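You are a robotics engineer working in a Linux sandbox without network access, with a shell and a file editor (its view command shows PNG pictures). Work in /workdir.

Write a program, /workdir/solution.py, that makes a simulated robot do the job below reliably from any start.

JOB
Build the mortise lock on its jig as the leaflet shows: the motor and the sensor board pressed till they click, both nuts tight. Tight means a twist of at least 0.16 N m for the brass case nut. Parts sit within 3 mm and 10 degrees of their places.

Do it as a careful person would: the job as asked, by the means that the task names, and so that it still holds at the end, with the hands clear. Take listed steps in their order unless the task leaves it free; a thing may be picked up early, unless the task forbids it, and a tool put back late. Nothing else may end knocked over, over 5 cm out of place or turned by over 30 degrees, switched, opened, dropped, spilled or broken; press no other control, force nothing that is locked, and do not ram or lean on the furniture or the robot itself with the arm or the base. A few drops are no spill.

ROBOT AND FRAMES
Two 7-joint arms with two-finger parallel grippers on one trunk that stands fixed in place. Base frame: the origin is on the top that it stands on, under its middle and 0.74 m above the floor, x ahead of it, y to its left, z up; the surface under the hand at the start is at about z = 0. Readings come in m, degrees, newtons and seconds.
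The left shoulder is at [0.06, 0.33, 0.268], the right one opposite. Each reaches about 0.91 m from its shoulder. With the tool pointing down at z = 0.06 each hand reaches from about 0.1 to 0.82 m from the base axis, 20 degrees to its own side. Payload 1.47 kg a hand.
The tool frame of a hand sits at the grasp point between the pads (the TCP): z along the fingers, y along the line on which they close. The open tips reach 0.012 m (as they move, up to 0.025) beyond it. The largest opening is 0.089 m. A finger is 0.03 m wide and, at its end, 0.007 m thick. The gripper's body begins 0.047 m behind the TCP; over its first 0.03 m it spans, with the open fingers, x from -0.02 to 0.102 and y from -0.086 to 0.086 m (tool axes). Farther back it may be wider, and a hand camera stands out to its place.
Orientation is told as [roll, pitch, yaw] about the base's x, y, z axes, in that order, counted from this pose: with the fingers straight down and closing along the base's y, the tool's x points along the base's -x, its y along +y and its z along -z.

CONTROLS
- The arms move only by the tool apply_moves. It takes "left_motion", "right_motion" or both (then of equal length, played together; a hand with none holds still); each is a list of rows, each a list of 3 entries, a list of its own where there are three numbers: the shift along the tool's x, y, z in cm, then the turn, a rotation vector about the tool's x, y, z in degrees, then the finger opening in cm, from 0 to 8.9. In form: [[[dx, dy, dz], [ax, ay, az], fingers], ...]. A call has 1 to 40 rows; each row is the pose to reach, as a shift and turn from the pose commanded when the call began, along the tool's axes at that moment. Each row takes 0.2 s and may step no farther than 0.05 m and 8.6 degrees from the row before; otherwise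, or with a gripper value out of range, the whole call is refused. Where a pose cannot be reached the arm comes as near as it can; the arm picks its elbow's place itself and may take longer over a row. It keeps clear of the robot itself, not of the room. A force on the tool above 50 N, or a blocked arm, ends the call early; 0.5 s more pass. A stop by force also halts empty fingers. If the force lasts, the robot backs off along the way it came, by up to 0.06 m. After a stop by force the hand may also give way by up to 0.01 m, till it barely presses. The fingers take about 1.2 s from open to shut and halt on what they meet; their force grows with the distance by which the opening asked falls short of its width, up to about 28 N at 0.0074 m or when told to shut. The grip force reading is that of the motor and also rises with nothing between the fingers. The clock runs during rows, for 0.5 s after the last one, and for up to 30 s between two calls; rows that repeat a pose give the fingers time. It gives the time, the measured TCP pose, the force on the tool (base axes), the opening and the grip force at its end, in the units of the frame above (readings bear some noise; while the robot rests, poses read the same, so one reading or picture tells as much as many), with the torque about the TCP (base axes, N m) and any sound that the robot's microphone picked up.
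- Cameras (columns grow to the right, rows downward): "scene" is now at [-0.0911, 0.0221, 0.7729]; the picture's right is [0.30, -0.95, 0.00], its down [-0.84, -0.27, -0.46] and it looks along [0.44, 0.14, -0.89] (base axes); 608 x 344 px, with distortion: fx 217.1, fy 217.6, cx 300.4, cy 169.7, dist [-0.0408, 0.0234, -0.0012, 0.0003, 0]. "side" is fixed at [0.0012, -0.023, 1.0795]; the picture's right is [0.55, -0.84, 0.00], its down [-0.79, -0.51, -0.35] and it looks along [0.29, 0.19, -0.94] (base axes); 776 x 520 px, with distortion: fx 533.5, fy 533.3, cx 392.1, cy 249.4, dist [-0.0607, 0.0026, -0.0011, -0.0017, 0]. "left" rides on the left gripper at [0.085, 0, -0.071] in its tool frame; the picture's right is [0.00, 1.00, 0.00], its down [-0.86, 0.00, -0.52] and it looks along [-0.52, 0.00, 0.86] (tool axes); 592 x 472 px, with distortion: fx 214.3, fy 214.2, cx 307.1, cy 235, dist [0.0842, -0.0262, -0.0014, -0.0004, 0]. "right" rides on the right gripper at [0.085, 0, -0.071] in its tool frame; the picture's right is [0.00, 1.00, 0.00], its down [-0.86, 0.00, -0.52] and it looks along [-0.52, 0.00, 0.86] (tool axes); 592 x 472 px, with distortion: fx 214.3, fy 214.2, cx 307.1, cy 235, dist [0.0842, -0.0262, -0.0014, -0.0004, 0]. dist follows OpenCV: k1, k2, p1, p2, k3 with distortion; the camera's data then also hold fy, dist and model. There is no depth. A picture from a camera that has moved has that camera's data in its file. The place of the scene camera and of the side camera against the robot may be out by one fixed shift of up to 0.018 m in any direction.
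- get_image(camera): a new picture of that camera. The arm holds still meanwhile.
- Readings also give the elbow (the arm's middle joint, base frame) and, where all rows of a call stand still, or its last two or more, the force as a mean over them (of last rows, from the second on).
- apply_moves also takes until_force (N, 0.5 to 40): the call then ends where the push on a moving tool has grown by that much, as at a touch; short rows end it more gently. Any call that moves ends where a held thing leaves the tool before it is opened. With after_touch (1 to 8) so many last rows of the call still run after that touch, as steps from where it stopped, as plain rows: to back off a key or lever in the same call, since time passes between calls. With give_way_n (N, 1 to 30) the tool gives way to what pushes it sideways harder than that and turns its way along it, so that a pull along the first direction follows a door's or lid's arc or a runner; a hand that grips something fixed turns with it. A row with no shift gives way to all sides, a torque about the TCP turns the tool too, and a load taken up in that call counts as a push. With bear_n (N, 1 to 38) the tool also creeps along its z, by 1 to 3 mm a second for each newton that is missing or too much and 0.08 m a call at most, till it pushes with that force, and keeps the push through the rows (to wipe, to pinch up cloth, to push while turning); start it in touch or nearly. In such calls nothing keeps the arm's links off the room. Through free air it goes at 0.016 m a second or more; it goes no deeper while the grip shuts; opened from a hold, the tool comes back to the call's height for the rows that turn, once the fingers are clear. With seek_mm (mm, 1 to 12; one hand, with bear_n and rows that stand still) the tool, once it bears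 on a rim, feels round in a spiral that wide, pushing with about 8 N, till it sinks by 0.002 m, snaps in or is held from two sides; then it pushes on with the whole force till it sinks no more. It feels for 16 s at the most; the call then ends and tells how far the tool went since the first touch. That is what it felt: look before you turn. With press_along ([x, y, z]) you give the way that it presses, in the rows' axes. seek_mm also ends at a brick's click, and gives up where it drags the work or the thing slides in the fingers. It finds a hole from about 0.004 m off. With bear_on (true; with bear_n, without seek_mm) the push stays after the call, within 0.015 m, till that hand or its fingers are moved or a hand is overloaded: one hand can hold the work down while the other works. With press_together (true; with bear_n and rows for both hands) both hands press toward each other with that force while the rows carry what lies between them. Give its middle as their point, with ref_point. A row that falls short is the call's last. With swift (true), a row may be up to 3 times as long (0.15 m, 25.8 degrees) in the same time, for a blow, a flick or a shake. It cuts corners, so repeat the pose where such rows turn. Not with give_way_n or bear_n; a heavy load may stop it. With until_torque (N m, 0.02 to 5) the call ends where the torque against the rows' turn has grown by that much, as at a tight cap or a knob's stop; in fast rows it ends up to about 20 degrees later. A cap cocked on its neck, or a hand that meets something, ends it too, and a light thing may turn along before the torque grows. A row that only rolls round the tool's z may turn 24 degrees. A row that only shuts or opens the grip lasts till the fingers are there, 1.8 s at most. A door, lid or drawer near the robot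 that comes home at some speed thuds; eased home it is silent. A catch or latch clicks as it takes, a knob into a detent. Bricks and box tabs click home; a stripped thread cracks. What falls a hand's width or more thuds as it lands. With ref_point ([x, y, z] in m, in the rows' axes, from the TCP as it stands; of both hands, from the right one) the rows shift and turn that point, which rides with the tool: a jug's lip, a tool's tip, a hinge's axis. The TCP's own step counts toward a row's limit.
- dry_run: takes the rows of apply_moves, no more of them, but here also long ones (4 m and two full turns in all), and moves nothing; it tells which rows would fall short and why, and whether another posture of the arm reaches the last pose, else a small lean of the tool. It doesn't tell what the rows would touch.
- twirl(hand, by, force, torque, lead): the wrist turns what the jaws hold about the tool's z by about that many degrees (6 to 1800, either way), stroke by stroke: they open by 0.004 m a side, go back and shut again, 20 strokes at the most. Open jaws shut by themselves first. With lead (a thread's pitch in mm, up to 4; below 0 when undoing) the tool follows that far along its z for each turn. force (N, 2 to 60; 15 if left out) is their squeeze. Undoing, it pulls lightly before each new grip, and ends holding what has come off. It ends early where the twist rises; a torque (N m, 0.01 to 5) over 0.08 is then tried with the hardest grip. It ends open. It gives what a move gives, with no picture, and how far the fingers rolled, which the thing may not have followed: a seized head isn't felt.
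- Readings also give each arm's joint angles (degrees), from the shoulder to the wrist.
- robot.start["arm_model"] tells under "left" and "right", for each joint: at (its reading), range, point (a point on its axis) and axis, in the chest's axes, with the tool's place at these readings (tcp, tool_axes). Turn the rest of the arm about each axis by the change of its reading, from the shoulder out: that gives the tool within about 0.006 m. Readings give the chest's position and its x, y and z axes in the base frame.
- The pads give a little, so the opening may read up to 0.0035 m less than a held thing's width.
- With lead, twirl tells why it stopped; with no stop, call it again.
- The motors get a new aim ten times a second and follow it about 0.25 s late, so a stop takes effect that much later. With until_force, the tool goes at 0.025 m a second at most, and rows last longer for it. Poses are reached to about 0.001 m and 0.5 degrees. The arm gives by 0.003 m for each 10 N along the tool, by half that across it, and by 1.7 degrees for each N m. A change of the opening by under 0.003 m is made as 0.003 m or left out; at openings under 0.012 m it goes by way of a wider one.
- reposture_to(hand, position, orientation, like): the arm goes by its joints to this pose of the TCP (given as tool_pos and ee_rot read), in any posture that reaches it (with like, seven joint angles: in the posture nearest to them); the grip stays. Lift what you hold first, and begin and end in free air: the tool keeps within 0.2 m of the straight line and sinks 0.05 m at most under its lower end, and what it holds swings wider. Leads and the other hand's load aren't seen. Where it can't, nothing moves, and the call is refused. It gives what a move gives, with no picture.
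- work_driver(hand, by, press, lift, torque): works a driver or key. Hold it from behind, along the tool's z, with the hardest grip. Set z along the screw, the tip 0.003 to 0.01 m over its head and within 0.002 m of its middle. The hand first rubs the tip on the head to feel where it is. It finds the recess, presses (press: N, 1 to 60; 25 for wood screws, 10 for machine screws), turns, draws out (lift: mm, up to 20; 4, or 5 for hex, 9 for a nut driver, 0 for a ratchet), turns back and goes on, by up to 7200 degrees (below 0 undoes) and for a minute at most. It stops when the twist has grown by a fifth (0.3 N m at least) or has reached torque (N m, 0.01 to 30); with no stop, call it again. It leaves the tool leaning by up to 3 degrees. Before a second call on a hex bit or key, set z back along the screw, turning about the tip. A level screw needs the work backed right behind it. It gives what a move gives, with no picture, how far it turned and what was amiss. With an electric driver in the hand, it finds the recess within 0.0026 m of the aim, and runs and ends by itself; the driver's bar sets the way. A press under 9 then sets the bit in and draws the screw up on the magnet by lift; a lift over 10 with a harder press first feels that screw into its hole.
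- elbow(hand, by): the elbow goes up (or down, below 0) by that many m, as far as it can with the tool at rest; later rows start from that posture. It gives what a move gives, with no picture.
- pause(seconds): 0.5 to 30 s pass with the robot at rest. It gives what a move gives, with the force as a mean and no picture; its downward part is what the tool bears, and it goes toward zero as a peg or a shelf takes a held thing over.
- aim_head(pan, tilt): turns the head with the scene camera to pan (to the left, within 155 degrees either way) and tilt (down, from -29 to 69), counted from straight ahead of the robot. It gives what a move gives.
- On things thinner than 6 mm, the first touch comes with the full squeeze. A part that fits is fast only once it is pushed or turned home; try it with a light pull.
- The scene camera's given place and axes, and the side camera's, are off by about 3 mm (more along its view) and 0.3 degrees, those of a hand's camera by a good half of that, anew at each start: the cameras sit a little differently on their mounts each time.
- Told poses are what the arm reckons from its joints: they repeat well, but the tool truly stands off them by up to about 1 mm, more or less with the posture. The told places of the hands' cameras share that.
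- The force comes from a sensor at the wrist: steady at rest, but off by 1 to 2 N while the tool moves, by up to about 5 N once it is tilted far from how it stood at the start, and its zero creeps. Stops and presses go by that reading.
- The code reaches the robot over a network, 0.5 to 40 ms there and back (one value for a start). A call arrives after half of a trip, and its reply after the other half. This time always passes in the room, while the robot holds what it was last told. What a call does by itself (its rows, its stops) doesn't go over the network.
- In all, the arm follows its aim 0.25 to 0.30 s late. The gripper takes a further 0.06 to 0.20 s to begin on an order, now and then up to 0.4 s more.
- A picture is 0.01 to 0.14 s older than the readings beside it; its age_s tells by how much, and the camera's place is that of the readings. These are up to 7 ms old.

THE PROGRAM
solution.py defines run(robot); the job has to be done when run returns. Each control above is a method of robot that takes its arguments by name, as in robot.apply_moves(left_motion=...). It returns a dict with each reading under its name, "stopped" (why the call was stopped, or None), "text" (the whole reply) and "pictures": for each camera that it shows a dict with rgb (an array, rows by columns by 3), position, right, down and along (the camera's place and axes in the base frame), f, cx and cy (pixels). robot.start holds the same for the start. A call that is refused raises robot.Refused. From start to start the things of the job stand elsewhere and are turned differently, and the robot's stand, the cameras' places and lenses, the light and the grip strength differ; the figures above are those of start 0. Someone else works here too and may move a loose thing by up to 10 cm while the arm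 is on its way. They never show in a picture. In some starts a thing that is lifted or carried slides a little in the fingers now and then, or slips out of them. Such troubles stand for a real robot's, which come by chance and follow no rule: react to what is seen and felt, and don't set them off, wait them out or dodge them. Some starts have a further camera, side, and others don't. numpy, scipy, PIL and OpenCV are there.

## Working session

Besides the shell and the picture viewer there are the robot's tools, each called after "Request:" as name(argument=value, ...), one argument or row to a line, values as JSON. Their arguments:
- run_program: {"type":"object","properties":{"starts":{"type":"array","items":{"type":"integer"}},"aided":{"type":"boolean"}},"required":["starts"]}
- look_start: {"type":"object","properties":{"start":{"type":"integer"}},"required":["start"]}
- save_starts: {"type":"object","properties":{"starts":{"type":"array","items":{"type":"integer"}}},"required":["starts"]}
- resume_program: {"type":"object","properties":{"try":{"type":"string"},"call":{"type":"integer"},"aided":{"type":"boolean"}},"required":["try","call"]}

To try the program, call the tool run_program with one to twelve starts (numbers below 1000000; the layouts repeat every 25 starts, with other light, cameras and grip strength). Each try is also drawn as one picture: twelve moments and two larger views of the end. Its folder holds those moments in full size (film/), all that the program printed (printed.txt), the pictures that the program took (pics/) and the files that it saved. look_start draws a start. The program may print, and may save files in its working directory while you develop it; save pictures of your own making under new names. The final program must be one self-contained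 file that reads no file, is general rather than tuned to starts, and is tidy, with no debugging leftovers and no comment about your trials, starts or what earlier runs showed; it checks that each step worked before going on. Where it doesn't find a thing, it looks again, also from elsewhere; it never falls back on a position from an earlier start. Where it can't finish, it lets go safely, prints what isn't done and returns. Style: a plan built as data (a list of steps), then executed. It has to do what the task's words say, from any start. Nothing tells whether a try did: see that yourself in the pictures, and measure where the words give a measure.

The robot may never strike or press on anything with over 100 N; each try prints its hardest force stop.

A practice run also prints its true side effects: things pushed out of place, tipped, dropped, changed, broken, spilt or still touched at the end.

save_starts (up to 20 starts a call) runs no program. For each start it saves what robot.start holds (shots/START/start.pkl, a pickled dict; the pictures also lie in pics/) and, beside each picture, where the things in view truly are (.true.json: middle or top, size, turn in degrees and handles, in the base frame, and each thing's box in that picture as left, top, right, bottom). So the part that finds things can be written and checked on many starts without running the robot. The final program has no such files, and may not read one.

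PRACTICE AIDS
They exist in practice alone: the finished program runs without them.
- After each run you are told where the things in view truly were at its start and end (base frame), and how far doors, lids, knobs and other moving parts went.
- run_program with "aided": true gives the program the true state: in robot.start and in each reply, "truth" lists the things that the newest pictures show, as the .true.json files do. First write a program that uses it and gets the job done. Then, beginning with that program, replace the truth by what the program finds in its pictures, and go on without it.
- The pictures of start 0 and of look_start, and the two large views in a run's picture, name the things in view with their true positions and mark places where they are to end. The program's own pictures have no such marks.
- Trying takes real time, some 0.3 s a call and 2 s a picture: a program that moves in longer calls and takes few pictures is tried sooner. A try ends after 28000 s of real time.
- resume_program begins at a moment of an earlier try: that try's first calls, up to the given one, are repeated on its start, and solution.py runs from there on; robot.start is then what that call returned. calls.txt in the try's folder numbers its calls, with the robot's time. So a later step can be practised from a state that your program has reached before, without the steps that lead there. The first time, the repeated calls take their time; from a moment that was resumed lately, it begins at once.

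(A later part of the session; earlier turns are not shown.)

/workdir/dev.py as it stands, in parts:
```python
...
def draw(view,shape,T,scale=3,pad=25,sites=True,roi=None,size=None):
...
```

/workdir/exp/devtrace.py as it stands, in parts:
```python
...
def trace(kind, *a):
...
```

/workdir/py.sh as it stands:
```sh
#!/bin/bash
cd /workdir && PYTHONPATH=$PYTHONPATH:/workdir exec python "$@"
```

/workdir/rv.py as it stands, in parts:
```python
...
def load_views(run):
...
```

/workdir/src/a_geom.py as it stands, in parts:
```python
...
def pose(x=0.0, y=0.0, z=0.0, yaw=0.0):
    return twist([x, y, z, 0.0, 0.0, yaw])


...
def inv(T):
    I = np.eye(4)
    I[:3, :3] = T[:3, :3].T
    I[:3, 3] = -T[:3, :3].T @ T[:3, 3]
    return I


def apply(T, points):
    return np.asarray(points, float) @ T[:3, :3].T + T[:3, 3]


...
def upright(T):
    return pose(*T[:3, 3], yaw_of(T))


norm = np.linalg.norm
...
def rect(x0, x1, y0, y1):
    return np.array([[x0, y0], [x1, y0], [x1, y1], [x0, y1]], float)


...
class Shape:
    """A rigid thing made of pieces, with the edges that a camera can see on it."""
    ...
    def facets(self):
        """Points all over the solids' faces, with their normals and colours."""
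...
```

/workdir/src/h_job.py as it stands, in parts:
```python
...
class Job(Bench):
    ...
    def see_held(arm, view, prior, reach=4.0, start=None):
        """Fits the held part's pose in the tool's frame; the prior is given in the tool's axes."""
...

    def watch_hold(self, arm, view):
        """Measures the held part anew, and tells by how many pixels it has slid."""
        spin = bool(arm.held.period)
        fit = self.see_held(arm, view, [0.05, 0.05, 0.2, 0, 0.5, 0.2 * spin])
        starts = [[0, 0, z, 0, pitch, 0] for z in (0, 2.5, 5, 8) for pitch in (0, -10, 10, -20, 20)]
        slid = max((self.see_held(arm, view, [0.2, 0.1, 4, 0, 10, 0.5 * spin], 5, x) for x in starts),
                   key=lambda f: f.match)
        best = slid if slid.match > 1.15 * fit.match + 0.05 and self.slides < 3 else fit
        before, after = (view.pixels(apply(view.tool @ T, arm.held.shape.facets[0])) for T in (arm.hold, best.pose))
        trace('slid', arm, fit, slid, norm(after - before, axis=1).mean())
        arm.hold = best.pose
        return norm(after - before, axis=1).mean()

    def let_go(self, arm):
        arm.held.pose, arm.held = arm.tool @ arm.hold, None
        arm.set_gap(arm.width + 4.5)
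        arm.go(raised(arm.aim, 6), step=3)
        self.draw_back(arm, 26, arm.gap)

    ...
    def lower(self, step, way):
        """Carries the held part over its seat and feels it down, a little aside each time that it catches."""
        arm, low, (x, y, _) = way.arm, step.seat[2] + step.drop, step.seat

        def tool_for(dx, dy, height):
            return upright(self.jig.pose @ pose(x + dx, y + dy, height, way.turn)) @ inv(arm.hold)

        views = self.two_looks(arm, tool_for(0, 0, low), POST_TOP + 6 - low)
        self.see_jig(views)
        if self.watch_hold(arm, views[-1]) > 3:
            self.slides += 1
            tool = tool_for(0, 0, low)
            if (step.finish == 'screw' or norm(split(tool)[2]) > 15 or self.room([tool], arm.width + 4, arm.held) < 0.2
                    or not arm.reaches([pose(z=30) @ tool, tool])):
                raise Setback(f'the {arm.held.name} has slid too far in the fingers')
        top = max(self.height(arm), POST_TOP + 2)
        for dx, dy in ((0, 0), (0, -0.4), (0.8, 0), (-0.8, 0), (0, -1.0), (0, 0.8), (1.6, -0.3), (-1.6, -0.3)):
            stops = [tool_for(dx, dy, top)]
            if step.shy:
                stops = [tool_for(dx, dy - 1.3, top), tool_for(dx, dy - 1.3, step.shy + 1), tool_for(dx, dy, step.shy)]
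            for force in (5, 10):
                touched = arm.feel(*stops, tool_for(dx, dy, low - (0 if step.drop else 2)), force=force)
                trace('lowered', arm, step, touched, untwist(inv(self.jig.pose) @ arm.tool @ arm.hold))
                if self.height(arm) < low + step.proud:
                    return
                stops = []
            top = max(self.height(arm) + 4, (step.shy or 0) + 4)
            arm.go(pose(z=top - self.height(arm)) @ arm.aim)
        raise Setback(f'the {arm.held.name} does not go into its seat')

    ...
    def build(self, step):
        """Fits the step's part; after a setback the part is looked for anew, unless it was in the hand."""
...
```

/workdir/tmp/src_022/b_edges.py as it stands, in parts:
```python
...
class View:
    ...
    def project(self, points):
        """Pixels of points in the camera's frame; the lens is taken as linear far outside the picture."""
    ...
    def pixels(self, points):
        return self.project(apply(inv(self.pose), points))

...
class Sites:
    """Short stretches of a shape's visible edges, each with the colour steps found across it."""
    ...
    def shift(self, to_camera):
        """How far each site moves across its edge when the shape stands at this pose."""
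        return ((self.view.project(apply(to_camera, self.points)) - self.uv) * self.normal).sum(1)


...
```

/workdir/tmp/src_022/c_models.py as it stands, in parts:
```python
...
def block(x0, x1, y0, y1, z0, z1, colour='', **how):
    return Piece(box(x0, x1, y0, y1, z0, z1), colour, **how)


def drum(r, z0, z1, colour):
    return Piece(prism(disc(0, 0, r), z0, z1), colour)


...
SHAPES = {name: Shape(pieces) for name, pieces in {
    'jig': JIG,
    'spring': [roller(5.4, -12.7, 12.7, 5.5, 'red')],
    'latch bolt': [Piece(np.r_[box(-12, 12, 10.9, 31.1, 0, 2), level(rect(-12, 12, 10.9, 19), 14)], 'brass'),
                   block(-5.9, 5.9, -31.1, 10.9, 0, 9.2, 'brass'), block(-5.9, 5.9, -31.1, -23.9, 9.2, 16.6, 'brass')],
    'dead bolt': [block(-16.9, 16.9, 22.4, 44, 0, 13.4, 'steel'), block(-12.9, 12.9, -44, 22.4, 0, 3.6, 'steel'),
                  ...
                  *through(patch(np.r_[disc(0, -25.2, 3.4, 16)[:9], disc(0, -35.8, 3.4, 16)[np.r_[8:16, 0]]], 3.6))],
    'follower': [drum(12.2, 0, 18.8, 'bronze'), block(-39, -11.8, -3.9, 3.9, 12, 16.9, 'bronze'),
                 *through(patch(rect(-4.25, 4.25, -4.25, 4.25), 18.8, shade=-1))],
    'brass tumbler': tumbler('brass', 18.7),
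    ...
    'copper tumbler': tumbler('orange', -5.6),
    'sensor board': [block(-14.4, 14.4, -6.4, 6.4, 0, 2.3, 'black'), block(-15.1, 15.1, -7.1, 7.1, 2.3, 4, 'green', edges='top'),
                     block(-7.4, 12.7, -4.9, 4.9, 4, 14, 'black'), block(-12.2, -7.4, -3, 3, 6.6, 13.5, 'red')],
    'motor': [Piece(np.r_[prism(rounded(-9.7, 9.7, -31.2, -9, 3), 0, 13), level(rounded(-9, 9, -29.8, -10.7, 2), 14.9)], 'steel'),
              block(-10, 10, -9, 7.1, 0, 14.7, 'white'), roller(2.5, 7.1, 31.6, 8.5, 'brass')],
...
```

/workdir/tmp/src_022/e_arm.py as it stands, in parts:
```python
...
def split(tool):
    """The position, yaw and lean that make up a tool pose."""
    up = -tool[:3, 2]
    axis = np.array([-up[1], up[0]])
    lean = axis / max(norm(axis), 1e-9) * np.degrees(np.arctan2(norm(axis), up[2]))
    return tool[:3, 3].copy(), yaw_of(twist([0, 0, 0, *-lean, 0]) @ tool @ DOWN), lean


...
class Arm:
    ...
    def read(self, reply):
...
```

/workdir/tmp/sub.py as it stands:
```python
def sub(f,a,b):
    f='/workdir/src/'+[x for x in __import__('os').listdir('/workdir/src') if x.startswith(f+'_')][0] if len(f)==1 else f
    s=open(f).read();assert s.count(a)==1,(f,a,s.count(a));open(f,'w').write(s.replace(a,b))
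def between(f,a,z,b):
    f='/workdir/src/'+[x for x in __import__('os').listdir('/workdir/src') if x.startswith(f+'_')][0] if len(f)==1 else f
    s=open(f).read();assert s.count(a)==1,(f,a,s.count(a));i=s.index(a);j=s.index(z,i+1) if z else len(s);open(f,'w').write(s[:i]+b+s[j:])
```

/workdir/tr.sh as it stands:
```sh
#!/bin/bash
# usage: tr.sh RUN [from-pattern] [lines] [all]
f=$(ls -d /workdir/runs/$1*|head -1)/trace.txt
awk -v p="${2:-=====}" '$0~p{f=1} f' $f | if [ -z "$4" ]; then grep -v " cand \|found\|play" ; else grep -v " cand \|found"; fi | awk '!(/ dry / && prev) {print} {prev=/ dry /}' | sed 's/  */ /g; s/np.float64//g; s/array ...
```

View /workdir/tmp/o.jpg

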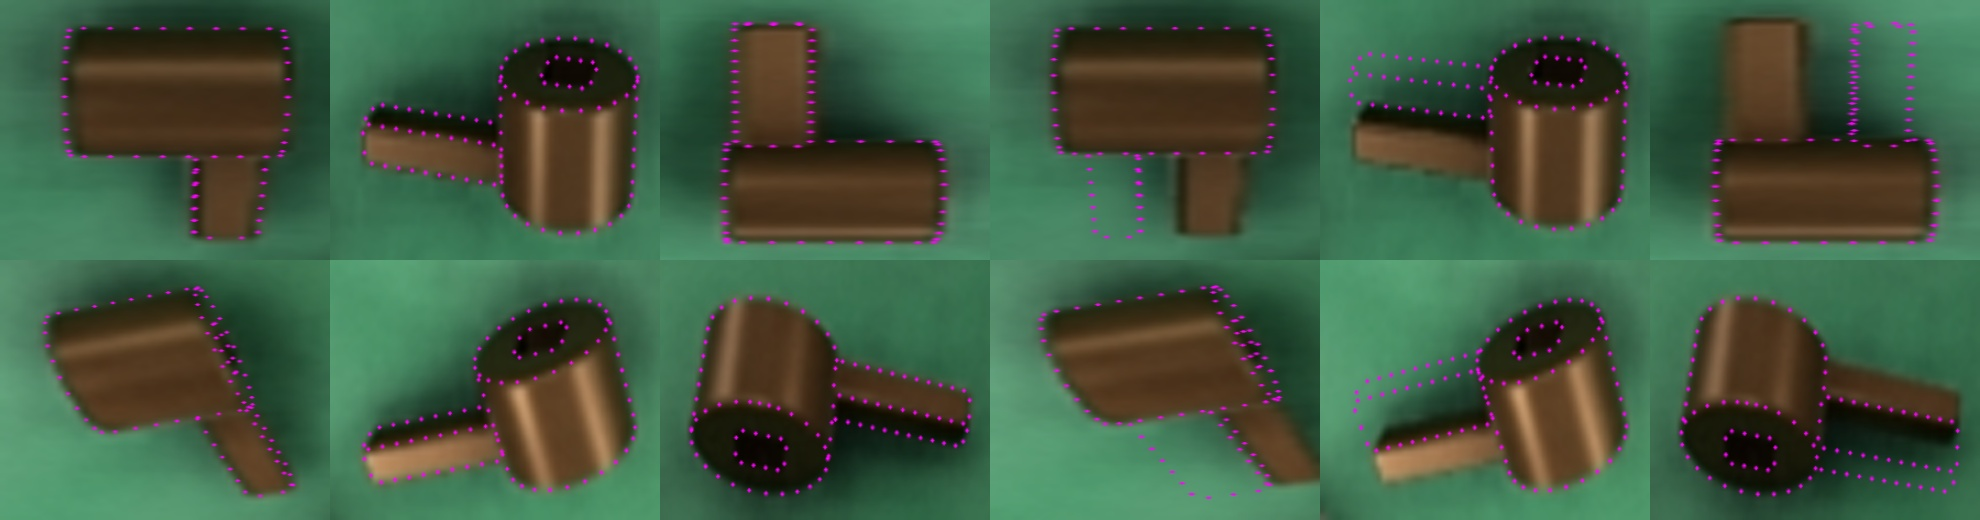

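```bash
cd /workdir && cat > tmp/agg.py <<'E'
import re,glob,sys,collections,numpy as np
np.set_printoptions(precision=2,suppress=True,linewidth=200)
D=collections.defaultdict(list);L=collections.defaultdict(list);N=collections.defaultdict(list)
for pat in sys.argv[1:]:
  for f in sorted(glob.glob(f'/workdir/runs/{pat}*/trace.txt')):
    part=None;cur=None
    for l in open(f):
        m=re.search(r'===== \d+ (.*) \d+ cpu',l)
        if m or 'DROP' in l:
            if cur: L[part].append(cur[-1]);N[part].append(len(cur))
            cur=None
            if m: part=m[1]
        m=re.search(r'slid\? (\S+) -> (\S+) px (\S+) \[(.*)\]',l)
        if m: D[part].append([float(m[1]),float(m[2]),float(m[3]),*np.array(m[4].split(),float)[[2,4]]]);cur=[]
        m=re.search(r'lowered \w+ \[(.*?)\]',l)
        if m and cur is not None: cur.append(float(m[1].split()[2]))
for p,v in D.items():
    v=np.array(v);print(f'{p:15s} n {len(v)} m {np.median(v[:,0]):.2f}->{np.median(v[:,1]):.2f} px {np.median(v[:,2]):.1f}/{v[:,2].max():.1f} z,pitch {np.median(v[:,3:],0)}  low {np.median(L[p]):.1f} tries {N[p]}')
E
python tmp/agg.py 022 023
```

```text
spring          n 9 m 0.75->0.89 px 0.1/1.7 z,pitch [-0.29  1.98]  low 3.8 tries [1, 1, 1, 1, 1, 1, 1, 1, 1]
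latch bolt      n 9 m 0.69->0.70 px 0.4/1.1 z,pitch [-0.42  0.29]  low 0.5 tries [1, 1, 1, 1, 4, 2, 1, 1, 1]
dead bolt       n 9 m 0.58->0.63 px 0.6/3.4 z,pitch [ 0.06 -0.35]  low 0.2 tries [1, 1, 1, 2, 1, 1, 1]
follower        n 10 m 0.56->0.59 px 0.5/1.5 z,pitch [-0.11  0.41]  low 0.1 tries [1, 1, 2, 16, 1, 1, 16, 3, 7]
brass tumbler   n 7 m 0.67->0.69 px 0.3/0.7 z,pitch [ 0.2  -0.08]  low 1.5 tries [1, 2, 1, 1, 2, 1, 1]
blue tumbler    n 7 m 0.65->0.66 px 0.3/0.7 z,pitch [-0.29 -0.01]  low 2.0 tries [1, 1, 1, 1, 1, 2, 1]
copper tumbler  n 6 m 0.67->0.68 px 0.2/0.6 z,pitch [ 0.11 -0.26]  low 1.5 tries [1, 3, 1, 1, 2, 1]
sensor board    n 7 m 0.46->0.64 px 1.4/1.8 z,pitch [-1.51 -3.51]  low 2.5 tries [1, 2, 1, 1, 2, 12, 1]
motor           n 6 m 0.63->0.67 px 0.6/1.0 z,pitch [-0.59  0.25]  low 1.7 tries [1, 2, 1, 2, 1, 1]
black gear      n 6 m 0.39->0.48 px 0.1/2.3 z,pitch [-0.12 -2.62]  low -0.1 tries [1, 1, 1, 1, 1, 1]
white gear      n 6 m 0.55->0.59 px 0.5/0.7 z,pitch [-0.48  1.25]  low 0.3 tries [1, 1, 1, 2, 1, 1]
sleeve          n 10 m 0.69->0.72 px 0.2/0.4 z,pitch [0.1  0.71]  low 0.0 tries [1, 1, 1, 1, 1, 1, 2, 2, 2, 1]
cover           n 5 m 0.55->0.55 px 0.4/2.0 z,pitch [-0.13  0.17]  low -0.0 tries [1, 1, 1, 1, 1]
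nut             n 11 m 0.84->0.87 px 0.4/1.2 z,pitch [-0.14 -0.54]  low 6.2 tries [1, 1, 1, 1, 1, 1, 1, 1, 1, 1]
bar             n 4 m 0.69->0.80 px 1.1/2.3 z,pitch [2.14 0.53]  low nan tries []
numpy/_core/fromnumeric.py:3860: RuntimeWarning: Mean of empty slice.
  return _methods._mean(a, axis=axis, dtype=dtype,
numpy/_core/_methods.py:144: RuntimeWarning: invalid value encountered in scalar divide
  ret = ret.dtype.type(ret / rcount)
```

```bash
cd /workdir && cat > tmp/e.py <<'E'
exec(open('/workdir/tmp/sub.py').read())
sub('c',"drum(12.2, 0, 18.8, 'bronze'), block(-39, -11.8, -3.9, 3.9, 12, 16.9, 'bronze')","drum(12.15, 0, 18.8, 'bronze'), block(-39, -11.7, -3.6, 3.6, 11.2, 17.6, 'bronze')")
sub('c',"rect(-4.25, 4.25, -4.25, 4.25), 18.8","rect(-4.35, 4.35, -4.35, 4.35), 18.8")
E
python tmp/e.py
cat > tmp/v1.py <<'E'
from rv import *
ims=[]
for run in ('022_start3','022_start5','023_start2','023_start4','023_start6','023_start8'):
    V=load_views(run);vs=[v for v in V[1:] if v.m['held']=='sensor board' and v.tool[2,3]<80 and norm(v.tool[:2,3]-[335,124])<15]
    v=vs[0];S=SHAPES['sensor board'];T=v.tool@v.m['hold']
    im=draw(v,S,T,pad=10,size=600);raw=draw(v,S,T,pad=10,size=600,sites=False)
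    ims.append(np.clip((np.vstack([cv2.resize(raw,(600,440)),cv2.resize(im,(600,440))])/255.)**0.55*255,0,255).astype(np.uint8))
cv2.imwrite('tmp/o.jpg',np.hstack(ims[:3]))
E
./py.sh tmp/v1.py; W=200 ./tr.sh 023_start8 "===== 7 sensor board 0" 70 | grep -v dry | tail -42 | cut -c1-150
```

```text
[873 1008s] ===== 8 motor 1 cpu 120
[887 1022s] examined motor [340.93 -44.1 49.47] worth 0.60 m 0.67 s 1.22 c 0.87 sh 1.60 su 0.94 [ 328.6 -74.35 -0.07 1.56 -169.35] err [-0.53 -0.66 -0
[891 1034s] way left cost 2.80 open 30.0 [326.21 -62.67 31.49 100.65 0. ] [283.75 89.97 46.49 179.98 0. ]
[899 1043s] see motor m 0.59 c 0.90 [ 327.97 -73.53 0. 0. -169.76] d [ 0.01 0. 0. 0. -0. 0.08] err [-1. 0.27 -0.55 0.24 0. ]
[902 1048s] gripped 20.0 of 20 [ 0. -0.2 0. ] 27.6
[903 1048s] held m 0.59 n 283 [-0.26 0.05 -0. 0. 0. 0.53] err [-0.47 0.63 -0.55 -0.13 0. ]
[913 1056s] jig m 0.67 [303.24 169.68 15.22 -0.23 -0.02 -89.96]
[913 1056s] held m 0.54 n 266 [-0.05 -0.02 -0.79 0. 0.31 -0.21] err [-1.14 -0.34 0.04 -0.82 0. ]
[913 1056s] slid? 0.54 -> 0.60 px 1.0 [ 0.09 -0.05 -1.33 0. 0. -0.73]
[914 1063s] lowered True [ 0.08 -0.14 1.99 0.01 -0.2 0.14] [-0.1 -0.3 0.2]
[920 1071s] note press touch 2.4413601349978507 [-0.2 -0.3 0. ]
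[922 1073s] extra apply_moves {'heard': 'snap'}
[922 1073s] note pressed 1.3413601349978563 [-4.8 4. 14.4] snap
[923 1076s] ===== 9 black gear 0 cpu 129
[924 1076s] way left cost 4.53 open 23.8 [414.82 159.34 35.96 150. 0. ] [318.83 113.48 50.96 75.04 0. ]
[933 1084s] see black gear m 0.55 c 0.97 [419.46 156.26 0. 0. 0. ] d [ 0. -0. 0. -0. 0. -0.] err [ -0.54 -0.74 0. 108. 0. ]
[936 1089s] gripped 13.5 of 13.8 [ 0.1 -0.3 0. ] 28.2
[937 1089s] held m 0.45 n 166 [-0.14 0.1 -0. 0. 0. 0. ] err [ -0.61 0.41 -0. 108. 0. ]
[947 1097s] jig m 0.66 [303.8 169.72 15.07 -0.26 0.3 -90.01]
[947 1097s] held m 0.42 n 164 [-0.01 0. -0.05 0. -0.35 0. ] err [ 0.03 0.35 -0.17 108. 0. ]
[947 1097s] slid? 0.42 -> 0.47 px 0.1 [-0.05 0. -0.4 0. -2.62 0. ]
[948 1103s] lowered True [-0.37 0.38 0.13 -0.04 0.17 15.01] [ 0. -0.1 0.4]
[958 1110s] check black gear m 0.54 [ 0.49 0.01 -0.25 -0.8 0.12 0. ] err [-0.08 -0.79 -0.25 91.99 0. ]
[958 1110s] ===== 10 white gear 0 cpu 132
[959 1110s] way left cost 1.82 open 23.8 [196.63 91.15 35.96 120. 0. ] [289.9 124.49 50.96 164.99 0. ]
[968 1120s] see white gear m 0.65 c 0.93 [198.25 89.32 0. 0. -0. ] d [ 0. -0. 0. -0. -0. -0.] err [ -0.75 0.32 0. -83. 0. ]
[971 1124s] gripped 14.0 of 13.8 [ 0.2 -0.2 0. ] 27.8
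[972 1124s] held m 0.48 n 187 [-0.02 0.1 -0. 0. -0. 0. ] err [ -0.7 0.25 0.01 -83. 0. ]
[978 1129s] DROP white gear row 0/7 [206.4 108.4 73.3 135. 0.28] w 0.0
[978 1129s] note SETBACK the white gear slipped in the fingers
[978 1129s] ===== 10 white gear 1 cpu 136
[993 1145s] examined white gear [208.25 106.58 45.31] worth 0.79 m 0.72 s 2.14 c 0.95 sh 1.46 su 1.00 [197.79 89.42 0.18 0.23 -77.73] err [ -0.18 -0.5
[994 1145s] way left cost 1.82 open 23.8 [196.44 92.09 35.96 117.27 0. ] [289.9 124.49 50.96 164.99 0. ]
[1003 1160s] see white gear m 0.64 c 0.93 [197.88 89.72 0. 0. -77.73] d [-0. 0. 0. -0. -0. -0.] err [ -0.12 -0.28 0. -166.73 0. ]
[1006 1165s] gripped 13.5 of 13.8 [ 0. -0.6 0. ] 28.0
[1007 1165s] held m 0.52 n 212 [-0.01 0.07 0. 0. 0. 0. ] err [ -0.42 -0.42 -0. -166.73 0. ]
[1016 1171s] jig m 0.66 [303.32 169.59 15.01 -0.27 -0.01 -89.96]
[1016 1171s] held m 0.47 n 215 [-0.04 0.03 -0.48 0. 0.39 0. ] err [ -0.92 0.24 0.1 -167.03 0. ]
[1016 1171s] slid? 0.47 -> 0.56 px 0.6 [-0. 0.13 -1.14 0. -1.23 0. ]
[1017 1177s] lowered True [ 0.11 0.01 0.38 -0.16 -0.14 59.93] [ 0. -0.4 0.4]
[1027 1185s] check white gear m 0.66 [ 0.27 -0.05 0.12 0.3 -0.43 -0. ] err [ -0.74 -0.62 0.12 133.03 0. ]
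[1027 1185s] ===== 11 sleeve 0 cpu 144Traceback (most recent call last):
  File "/workdir/tmp/v1.py", line 5, in <module>
    v=vs[0];S=SHAPES['sensor board'];T=v.tool@v.m['hold']
      ~~^^^
IndexError: list index out of range
```

View /workdir/tmp/o.jpg

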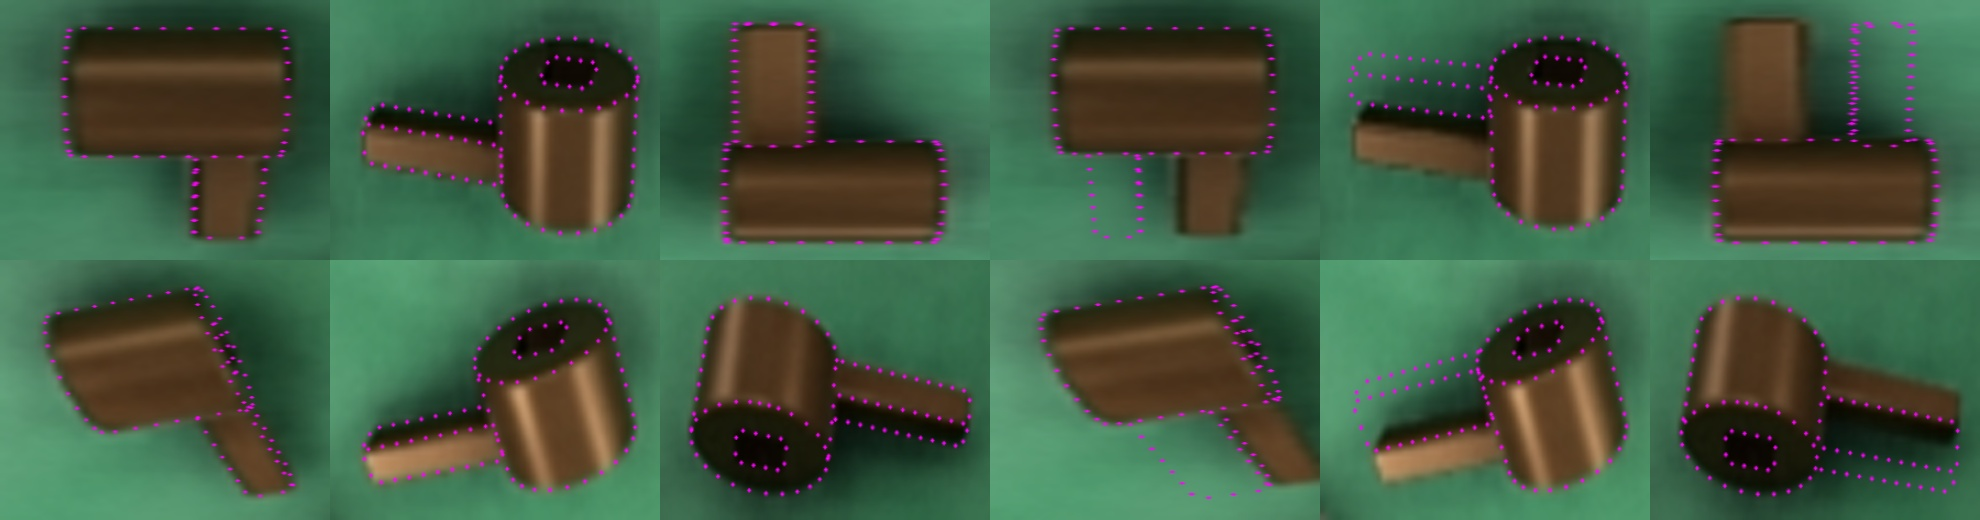

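```bash
cd /workdir && sed -i 's/ and v.tool\[2,3\]<80 and norm(v.tool\[:2,3\]-\[335,124\])<15/ and norm(v.tool[:2,3]-[335,124])<25/' tmp/v1.py && ./py.sh tmp/v1.py; for r in 022_start3 022_start5 023_start2 023_start4 023_start6 023_start8; do echo $r; W=130 ./tr.sh $r "===== 7 sensor board 0" 200 | sed '/motor 0/,$d' | grep "way\|held\|slid\|lowered\|press" | tail -18 | cut -d' ' -f3- | awk 'NR<=5 || /press/'; done
```

```text
022_start3
way right cost 4.25 open 35.2 [447.4 27.78 32.68 -46.21 0. ] [ 337.02 124.38 47.68 -179.55 0. ]
held m 0.50 n 263 [-0.03 -0.06 0. -0. -0. -0.62] 
held m 0.46 n 259 [-0.04 0.03 -0.29 0. -0.51 0.12] 
slid? 0.46 -> 0.64 px 1.0 [-0.23 0.14 -0.87 0. -3.91 0.61]
lowered True [-0.47 -0.56 2.23 0.09 0.12 0.01] [-0.4 -0.5 1. ]
note press touch 2.8413601349978492 [ 0.2 -0.2 0.3]
note pressed 1.241360134997855 [-5.3 -8.2 28. ] snap
022_start5
way left cost 3.60 open 35.2 [310.47 334.24 32.68 52.95 0. ] [336.39 122.95 47.68 179.9 0. ]
held m 0.54 n 255 [-0.21 -0.05 -0. -0. 0. -0.12] 
held m 0.37 n 257 [-0.04 0.03 -0.41 0. -0.07 0.08] 
slid? 0.37 -> 0.50 px 1.4 [-0.13 0.11 -1.51 0. -4.3 0.39]
lowered True [-0.28 -0.2 3.22 0.3 0.02 0.03] [0. 1.1 0. ]
note press touch 2.1413601349978535 [0.1 0.9 0.3]
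note pressed 0.6413601349978606 [-9. 6.6 29.4] snap
023_start2
way left cost 3.79 open 35.2 [ 353.75 -109.82 32.68 -0.48 0. ] [ 336.79 123.46 47.68 -179.98 0. ]
held m 0.54 n 266 [-0.05 -0.01 -0. 0. -0. -0.17] 
held m 0.38 n 262 [-0.05 0.03 -0.53 0. 0.25 0.11] 
slid? 0.38 -> 0.49 px 1.7 [-0.19 0.13 -1.57 0. -3.59 0.5 ]
lowered True [ 0.12 -0.55 2.62 0.11 0.02 0.06] [-1.6 0.6 0.6]
note press touch 2.6413601349978535 [-0.6 -0.2 0.2]
note pressed 1.241360134997855 [-4.4 3.8 14.6] snap
023_start4
way left cost 3.37 open 35.2 [418.24 282.11 32.68 96.03 0. ] [ 337.28 124.97 47.68 -179.59 0. ]
held m 0.55 n 247 [-0.09 -0.11 -0. -0. -0. -0.36] 
held m 0.62 n 259 [ 0.01 -0.03 0.18 -0. -0.63 0.02] 
slid? 0.62 -> 0.68 px 0.3 [-0.02 -0.11 0.01 -0. -1.99 0.21]
lowered True [ 0.62 -1.13 0.9 -0.13 0. 0.16] [-0.3 -1.2 1.2]
note press touch 2.4413601349978578 [-0.1 -0.1 3.4]
note pressed 0.8413601349978563 [-8.6 4.7 22.5] snap
023_start6
way left cost 3.38 open 35.2 [409.81 225.36 32.68 129.16 0. ] [336.32 123.22 47.68 179.91 0. ]
held m 0.54 n 263 [-0.02 0.08 0. 0. -0. 0.74] 
held m 0.58 n 250 [-0.08 -0. -0.85 0. 0.33 -0.02] 
slid? 0.58 -> 0.73 px 1.8 [-0.12 0.03 -1.93 0. -3.51 -0.09]
lowered True [-0.03 -0.5 3.16 -0.01 -0.1 -0.12] [-0.5 0.2 1.5]
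note press touch 2.741360134997855 [-0.4 0.1 1. ]
note pressed 0.8413601349978563 [-9.1 5.9 32.3] snap
023_start8
way right cost 3.73 open 35.2 [ 367.91 -234.13 32.68 164.11 0. ] [335.97 123.18 47.68 179.99 0. ]
held m 0.46 n 272 [-0.08 -0.02 -0. -0. -0. 0.29] err [-1. 0.44 -0.99 -0.69 0. ]
way right cost 3.73 open 35.2 [ 367.95 -234.77 32.68 163.44 0. ] [335.97 123.18 47.68 179.99 0. ]
held m 0.51 n 280 [-0.21 0.15 -0. 0. 0. 1.48] err [-0.81 0.22 -1. -1.68 0. ]
held m 0.59 n 256 [-0.04 0.02 -0.35 0. -0.17 -0.04] err [-1.07 -0.45 -0.36 -1.13 0. ]
note press touch 2.8413601349978492 [-1.1 -0.2 0.6]
note pressed 1.241360134997855 [-5.5 -7.2 25.4] snap
```

View /workdir/tmp/o.jpg

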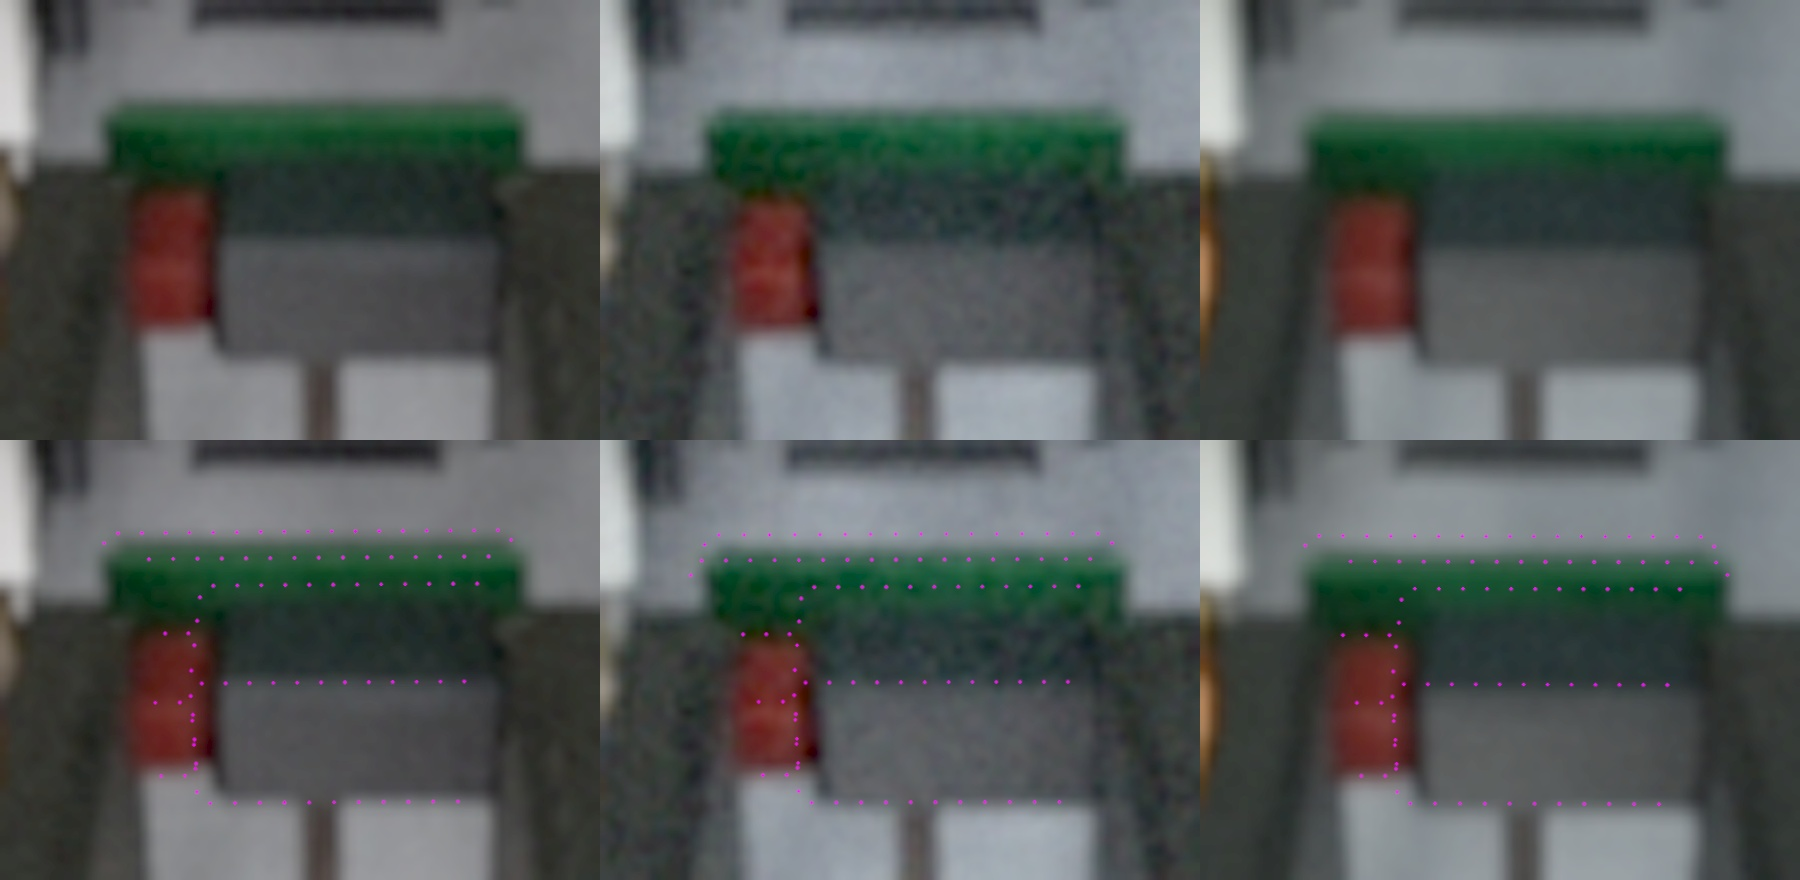

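```bash
cd /workdir && cat > tmp/m2.py <<'E'
from rv import *
import re
def gather(name,runs):
    out=[]
    for run in runs:
        V=load_views(run)
        for i in range(3,len(V)-2):
            v=V[i]
            if v.m['held']==name and not V[i-1].m['held'] and V[i+2].m['held']==name and norm(V[i+2].tool[:2,3]-[304,170])<110 and split(V[i+2].tool)[2]@split(V[i+2].tool)[2]<4:
                H=V[i+1].m['hold'];T=upright(v.tool@H)
                if abs(T[2,3])<1.5: out.append([(V[i-2],pose(z=-T[2,3])@T),(V[i-1],pose(z=-T[2,3])@T),(v,v.tool@H),(V[i+1],V[i+1].tool@H),(V[i+2],V[i+2].tool@H)])
    return out
def refit(build,params,inst,fixed=(),sig=1.0,iters=(3,3,2,2)):
    names=[k for k in params if k not in fixed];P=dict(params);m=len(names);pairs=[p for g in inst for p in g];ng=len(inst)
    # per instance: standing pose (3), held pose (3); per view (3)
    n=m+6*ng+3*len(pairs);X=np.zeros(n);prior=np.r_[[sig]*m,[1,1,2,0.4,0.4,1]*ng,[0.2,0.2,0.01,0.2,0.2,0.01,0.1,0.1,0.1,0.05,0.05,0.05,0.05,0.05,0.05]*ng]
    def at(vi,e=np.zeros(3)):
        a,b=m+6*(vi//5)+3*(vi%5>1),m+6*ng+3*vi;d=X[a:a+3]+X[b:b+3]+e
        return a,b,pairs[vi][1]@pose(d[0],d[1],0,d[2])
    for width in iters:
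        shape=Shape(build(P));dV=[(np.concatenate([p.points for p in build({**P,k:P[k]+0.02})])-shape.points) for k in names];Js=[];S=[]
        for vi,(v,_) in enumerate(pairs):
            a,b,T=at(vi);C=inv(v.pose)@T;s=Sites(v,shape,C,width);S.append(s);J=np.zeros((len(s.t),n))
            for k,dv in enumerate(dV):
                dp=dv[shape.i[s.edge]]*(1-s.t[:,None])+dv[shape.j[s.edge]]*s.t[:,None]
                if np.any(dp): J[:,k]=((v.project(apply(C,s.points+dp))-s.uv)*s.normal).sum(1)/0.02
            for k,e in enumerate(0.02*np.eye(3)): J[:,a+k]=J[:,b+k]=s.shift(inv(v.pose)@at(vi,e)[2])/0.02
            Js.append(J)
        J=np.concatenate(Js);off=np.concatenate([s.offset for s in S]);st=np.concatenate([s.strength for s in S]);ln=np.concatenate([s.length for s in S]);x=np.zeros(n)
        for sigma in np.geomspace(width/2,0.55,8):
            miss=off-(J@x)[:,None];like=st*np.exp(-0.5*(miss/sigma)**2);share=like/(like.sum(1,keepdims=True)+0.25);w=ln/5/sigma**2/4
            H=(J.T*w*share.sum(1))@J+np.diag(prior**-2.);x=x+np.linalg.solve(H,J.T@(w*(share*miss).sum(1))-(x+X)/prior**2)
        X+=x
        for k,nm in enumerate(names):P[nm]+=x[k]
    print('match',round((st*np.exp(-0.5*(miss/0.7)**2)).max(1)@ln/ln.sum(),3),', '.join(f'{k}={P[k]:.1f}' for k in names),'held shift',X[m:m+6*ng].reshape(ng,6)[:,3:].mean(0))
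    return P,[p[0] for p in pairs],[at(i)[2] for i in range(len(pairs))]
def sheet(shape,views,poses,which,size=360):
    ims=[]
    for i in which:
        im=np.clip((draw(views[i],shape,poses[i],pad=8,size=size)/255.)**0.6*255,0,255).astype(np.uint8);o=np.zeros((size+4,size+4,3),np.uint8);o[:im.shape[0],:im.shape[1]]=im;ims.append(o)
    return np.hstack(ims)
if __name__=='__main__':
    I=gather('sensor board',('022_start3','022_start5','023_start2','023_start4','023_start6','023_start8'));print(len(I))
    b=lambda p:[block(-p['x'],p['x'],-p['y'],p['y'],p['z0'],p['z1'],'green'),block(p['b0'],p['b1'],-p['by'],p['by'],p['z1'],p['h'],'black'),block(p['r0'],p['b0'],-p['ry'],p['ry'],p['rz0'],p['rz1'],'red')]
    rows=[]
    for P in (dict(x=15,y=7,z0=1.5,z1=4.8,b0=-7,b1=12.7,by=4.8,h=15,r0=-12.2,ry=3,rz0=7,rz1=14),dict(x=15,y=6.5,z0=0,z1=3,b0=-7,b1=12.7,by=4.8,h=14,r0=-12.2,ry=3,rz0=6.6,rz1=13.5)):
        P,v,T=refit(b,P,I,fixed=['r0']);rows.append(sheet(Shape(b(P)),v,T,[0,1,2,4,16]))
    cv2.imwrite('tmp/o.jpg',np.vstack(rows))
E
./py.sh tmp/m2.py
```

```text
6
match 0.599 x=14.7, y=7.0, z0=1.9, z1=5.2, b0=-7.3, b1=13.4, by=4.9, h=14.1, ry=3.0, rz0=7.0, rz1=13.6 held shift [ 0.11 -0.03 -0.05]
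match 0.649 x=15.2, y=7.1, z0=1.8, z1=1.8, b0=-7.3, b1=13.4, by=5.0, h=13.9, ry=3.0, rz0=6.7, rz1=13.4 held shift [ 0.12 -0.18 -0.01]
```

View /workdir/tmp/o.jpg

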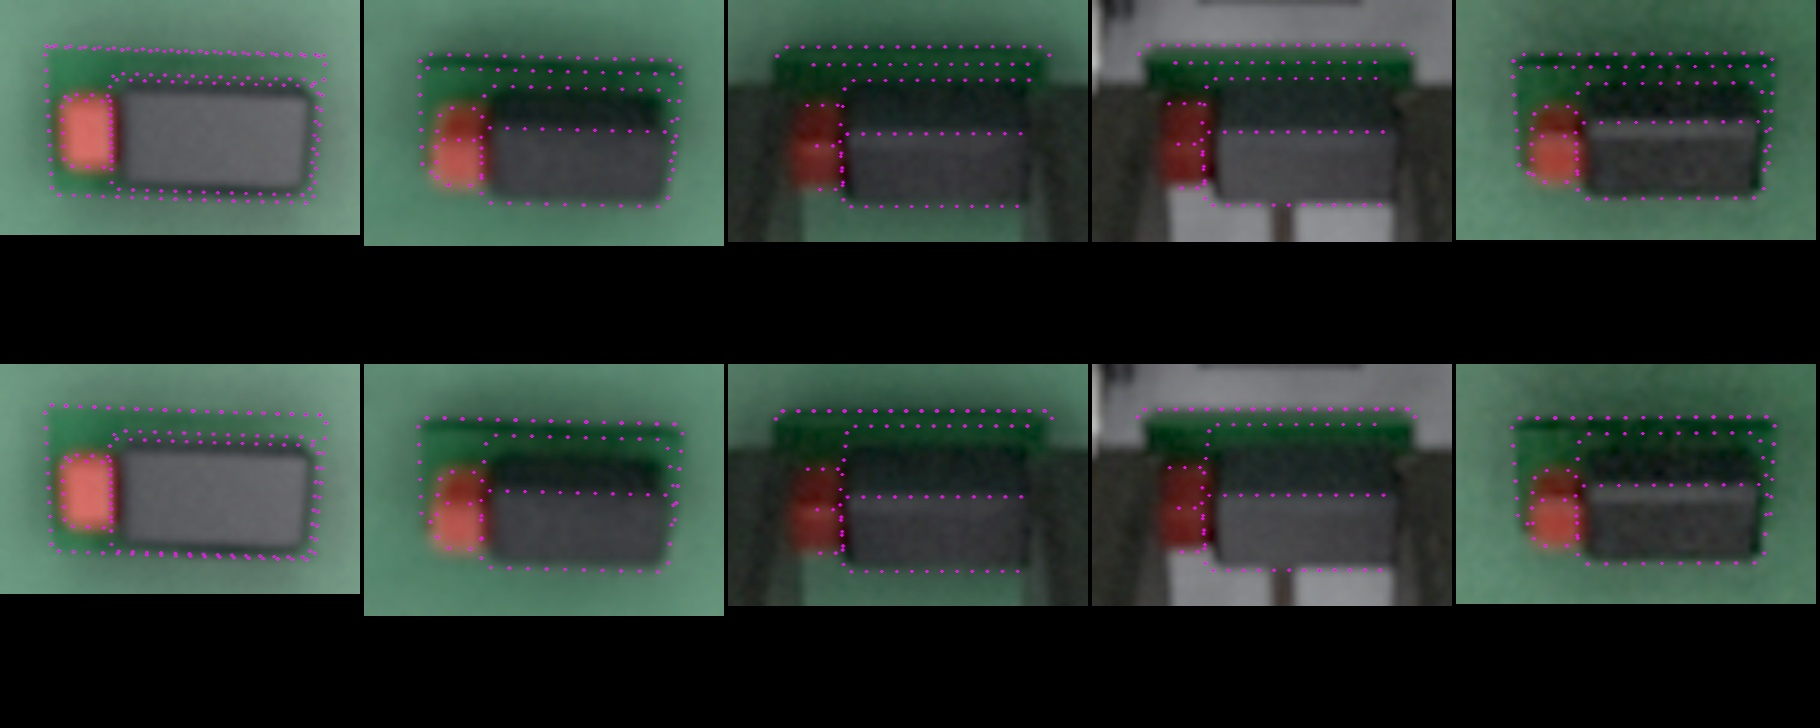

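```bash
cd /workdir && cat > tmp/e.py <<'E'
exec(open('/workdir/tmp/sub.py').read())
between('c',"    'sensor board': [block","    'motor': [","""    'sensor board': [block(-13.5, 13.5, -5, 5, 0, 1.9, 'green', edges='none'),
                     block(-14.9, 14.9, -7, 7, 1.9, 4.9, 'green', edges='outline'),
                     block(-7.1, 13, -4.9, 4.9, 4.9, 14.1, 'black'), block(-12.2, -7.1, -3, 3, 6.9, 13.6, 'red')],
""")
between('h','    def watch_hold(self','    def let_go(','''    def watch_hold(self, arm, view):
        """Measures the held part anew; tells whether it has slid in the fingers."""
        spin = bool(arm.held.period)
        fit = self.see_held(arm, view, [0.05, 0.05, 0.05, 0, 0.2, 0.2 * spin])
        starts = [[0, 0, z, 0, pitch, 0] for z in (0, 2.5, 5, 8) for pitch in (0, -10, 10, -20, 20)]
        slid = max((self.see_held(arm, view, [0.2, 0.1, 4, 0, 10, 0.5 * spin], 5, x) for x in starts),
                   key=lambda f: f.match)
        before, after = (view.pixels(apply(view.tool @ T, arm.held.shape.facets[0])) for T in (arm.hold, slid.pose))
        trace('slid', arm, fit, slid, norm(after - before, axis=1).mean())
        sure = slid.match > 1.15 * fit.match + 0.05 and norm(after - before, axis=1).mean() > 2 and self.slides < 3
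        arm.hold = slid.pose if sure else fit.pose
        return sure

''')
sub('h',"if self.watch_hold(arm, views[-1]) > 3:","if self.watch_hold(arm, views[-1]):")
E
python tmp/e.py; W=250 ./tr.sh 023_start2 "^.2051 " 70 all | grep -v "joint . at its end" | cut -c1-200 | tail -42; grep -A3 "^\[2123\|^\[2113\|^\[2110" runs/023_start2/trace.txt | cut -c1-330 | head
```

```text
[2125 2864s] play left 11 [ 305.5 281.3 117. -164.82 60.22] miss [ 0.24 0.17 58.48 0.09] F [-1.3 2.5 0.5] w 17.6
[2125 2864s] note SETBACK the left arm did not get through: None
[2125 2864s] ===== 16 bar 4 cpu 481
[2126 2865s] play left 9 [ 305.6 281.1 117. -164.82 60.32] miss [ 0.02 0.22 60.45 0. ] F [-1.3 2.3 0.4] w 17.6
[2126 2865s] note SETBACK the left arm did not get through: None
[2126 2865s] ===== 16 bar 5 cpu 481
[2127 2865s] play left 9 [ 305.6 281.2 117. -164.82 60.32] miss [ 0.01 -0.1 60.61 -0. ] F [-1.4 2.6 0.5] w 17.6
[2127 2865s] note SETBACK the left arm did not get through: None
[2127 2865s] ===== 16 bar 6 cpu 481
[2128 2866s] play left 9 [ 305.6 281.2 117. -164.82 60.32] miss [ 0. 0. 60.59 -0. ] F [-1.5 2.6 0.4] w 17.6
[2128 2866s] note SETBACK the left arm did not get through: None
[2128 2866s] ===== 16 bar 7 cpu 481
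[2129 2867s] play left 9 [ 305.6 281.2 117. -164.82 60.32] miss [ 0. 0. 60.59 -0. ] F [-1.4 2.6 0.6] w 17.6
[2129 2867s] note SETBACK the left arm did not get through: None
[2129 2867s] ===== 16 bar 8 cpu 481
[2130 2868s] play left 9 [ 305.6 281.2 117. -164.82 60.32] miss [ 0. 0. 60.59 -0. ] F [-1.4 2.4 0.3] w 17.6
[2130 2868s] note SETBACK the left arm did not get through: None
[2130 2868s] ===== 16 bar 9 cpu 481
[2131 2868s] play left 9 [ 305.6 281.2 117. -164.82 60.32] miss [ 0. 0. 60.59 -0. ] F [-1.5 2.5 0.5] w 17.6
[2131 2868s] note SETBACK the left arm did not get through: None
[2131 2868s] ===== 16 bar 10 cpu 481
[2132 2869s] play left 9 [ 305.6 281.2 117. -164.82 60.32] miss [ 0. 0. 60.59 -0. ] F [-1.6 2.7 0.5] w 17.6
[2132 2869s] note SETBACK the left arm did not get through: None
[2132 2869s] ===== 16 bar 11 cpu 481
[2133 2870s] play left 9 [ 305.6 281.2 117. -164.82 60.32] miss [ 0. 0. 60.59 -0. ] F [-1.5 2.5 0.4] w 17.6
[2133 2870s] note SETBACK the left arm did not get through: None
[2133 2870s] ===== 16 bar 12 cpu 481
[2134 2871s] play left 9 [ 305.6 281.2 117. -164.82 60.32] miss [ 0. 0. 60.59 -0. ] F [-1.5 2.5 0.5] w 17.6
[2134 2871s] note SETBACK the left arm did not get through: None
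[2134 2871s] ===== 16 bar 13 cpu 481
[2135 2871s] play left 9 [ 305.6 281.2 117. -164.82 60.32] miss [ 0. 0. 60.59 -0. ] F [-1.5 2.5 0.5] w 17.6
[2135 2871s] note SETBACK the left arm did not get through: None
[2135 2871s] ===== 16 bar 14 cpu 481
[2136 2872s] play left 9 [ 305.6 281.2 117. -164.82 60.32] miss [ 0. 0. 60.59 -0. ] F [-1.5 2.6 0.5] w 17.6
[2136 2872s] note SETBACK the left arm did not get through: None
[2136 2872s] ===== 16 bar 15 cpu 481
[2137 2873s] play left 9 [ 305.6 281.2 117. -164.82 60.32] miss [ 0. 0. 60.59 -0. ] F [-1.4 2.4 0.4] w 17.6
[2137 2873s] note SETBACK the left arm did not get through: None
[2138 2874s] play left 9 [ 305.6 281.2 117. -164.82 60.32] miss [ 0. 0. 60.59 -0. ] F [-1.3 2.5 0.4] w 17.6
[2139 2874s] play left 9 [ 305.6 281.2 117. -164.82 60.32] miss [ 0. 0. 60.59 -0. ] F [-1.4 2.6 0.4] w 17.6
[2140 2875s] play left 9 [ 305.6 281.2 117. -164.82 60.32] miss [ 0. 0. 60.59 -0. ] F [-1.4 2.6 0.4] w 17.6
[2140 2875s] end cpu 481 mem 418
[2113 2862s]   dry left hand would fall short: row 3 (row 3: the arm would meet the robot's body; short by 0.033 m and 0.0 degrees; another posture of the arm reaches the last pose)
[2114 2862s]   dry left hand would fall short: row 1, 2, 3, 4 (row 1: the arm would meet the robot's body; short by 0.048 m and 0.0 degrees; another posture of the arm reaches the last pose)
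[2115 2862s]   dry left hand would fall short: row 1, 2, 3, 4, 5 (row 1: the arm would meet the robot's body; short by 0.039 m and 0.0 degrees; another posture of the arm reaches the last pose)
[2116 2862s]   dry left hand would fall short: row 1, 2, 3, 4, 5 (row 1: the arm would meet the robot's body; short by 0.059 m and 0.0 degrees; another posture of the arm reaches the last pose)
--
[2123 2862s]   dry left hand would fall short: row 1, 2, 3, 4, 5, 6, 7, 8, 9, 10 (row 1: the arm would meet the robot's body; short by 0.059 m and 0.0 degrees; another posture of the arm reaches the last pose)
[2124 2862s]   dry left hand would fall short: row 1, 2, 3, 4, 5, 6, 7, 8, 9, 10, 11, 12 (row 1: the arm would meet the robot's body; short by 0.057 m and 0.0 degrees; another posture of the arm reaches the last pose)
[2124 2862s] note SETBACK there is no free way for the left hand
[2124 2862s] ===== 16 bar 3 cpu 481
```

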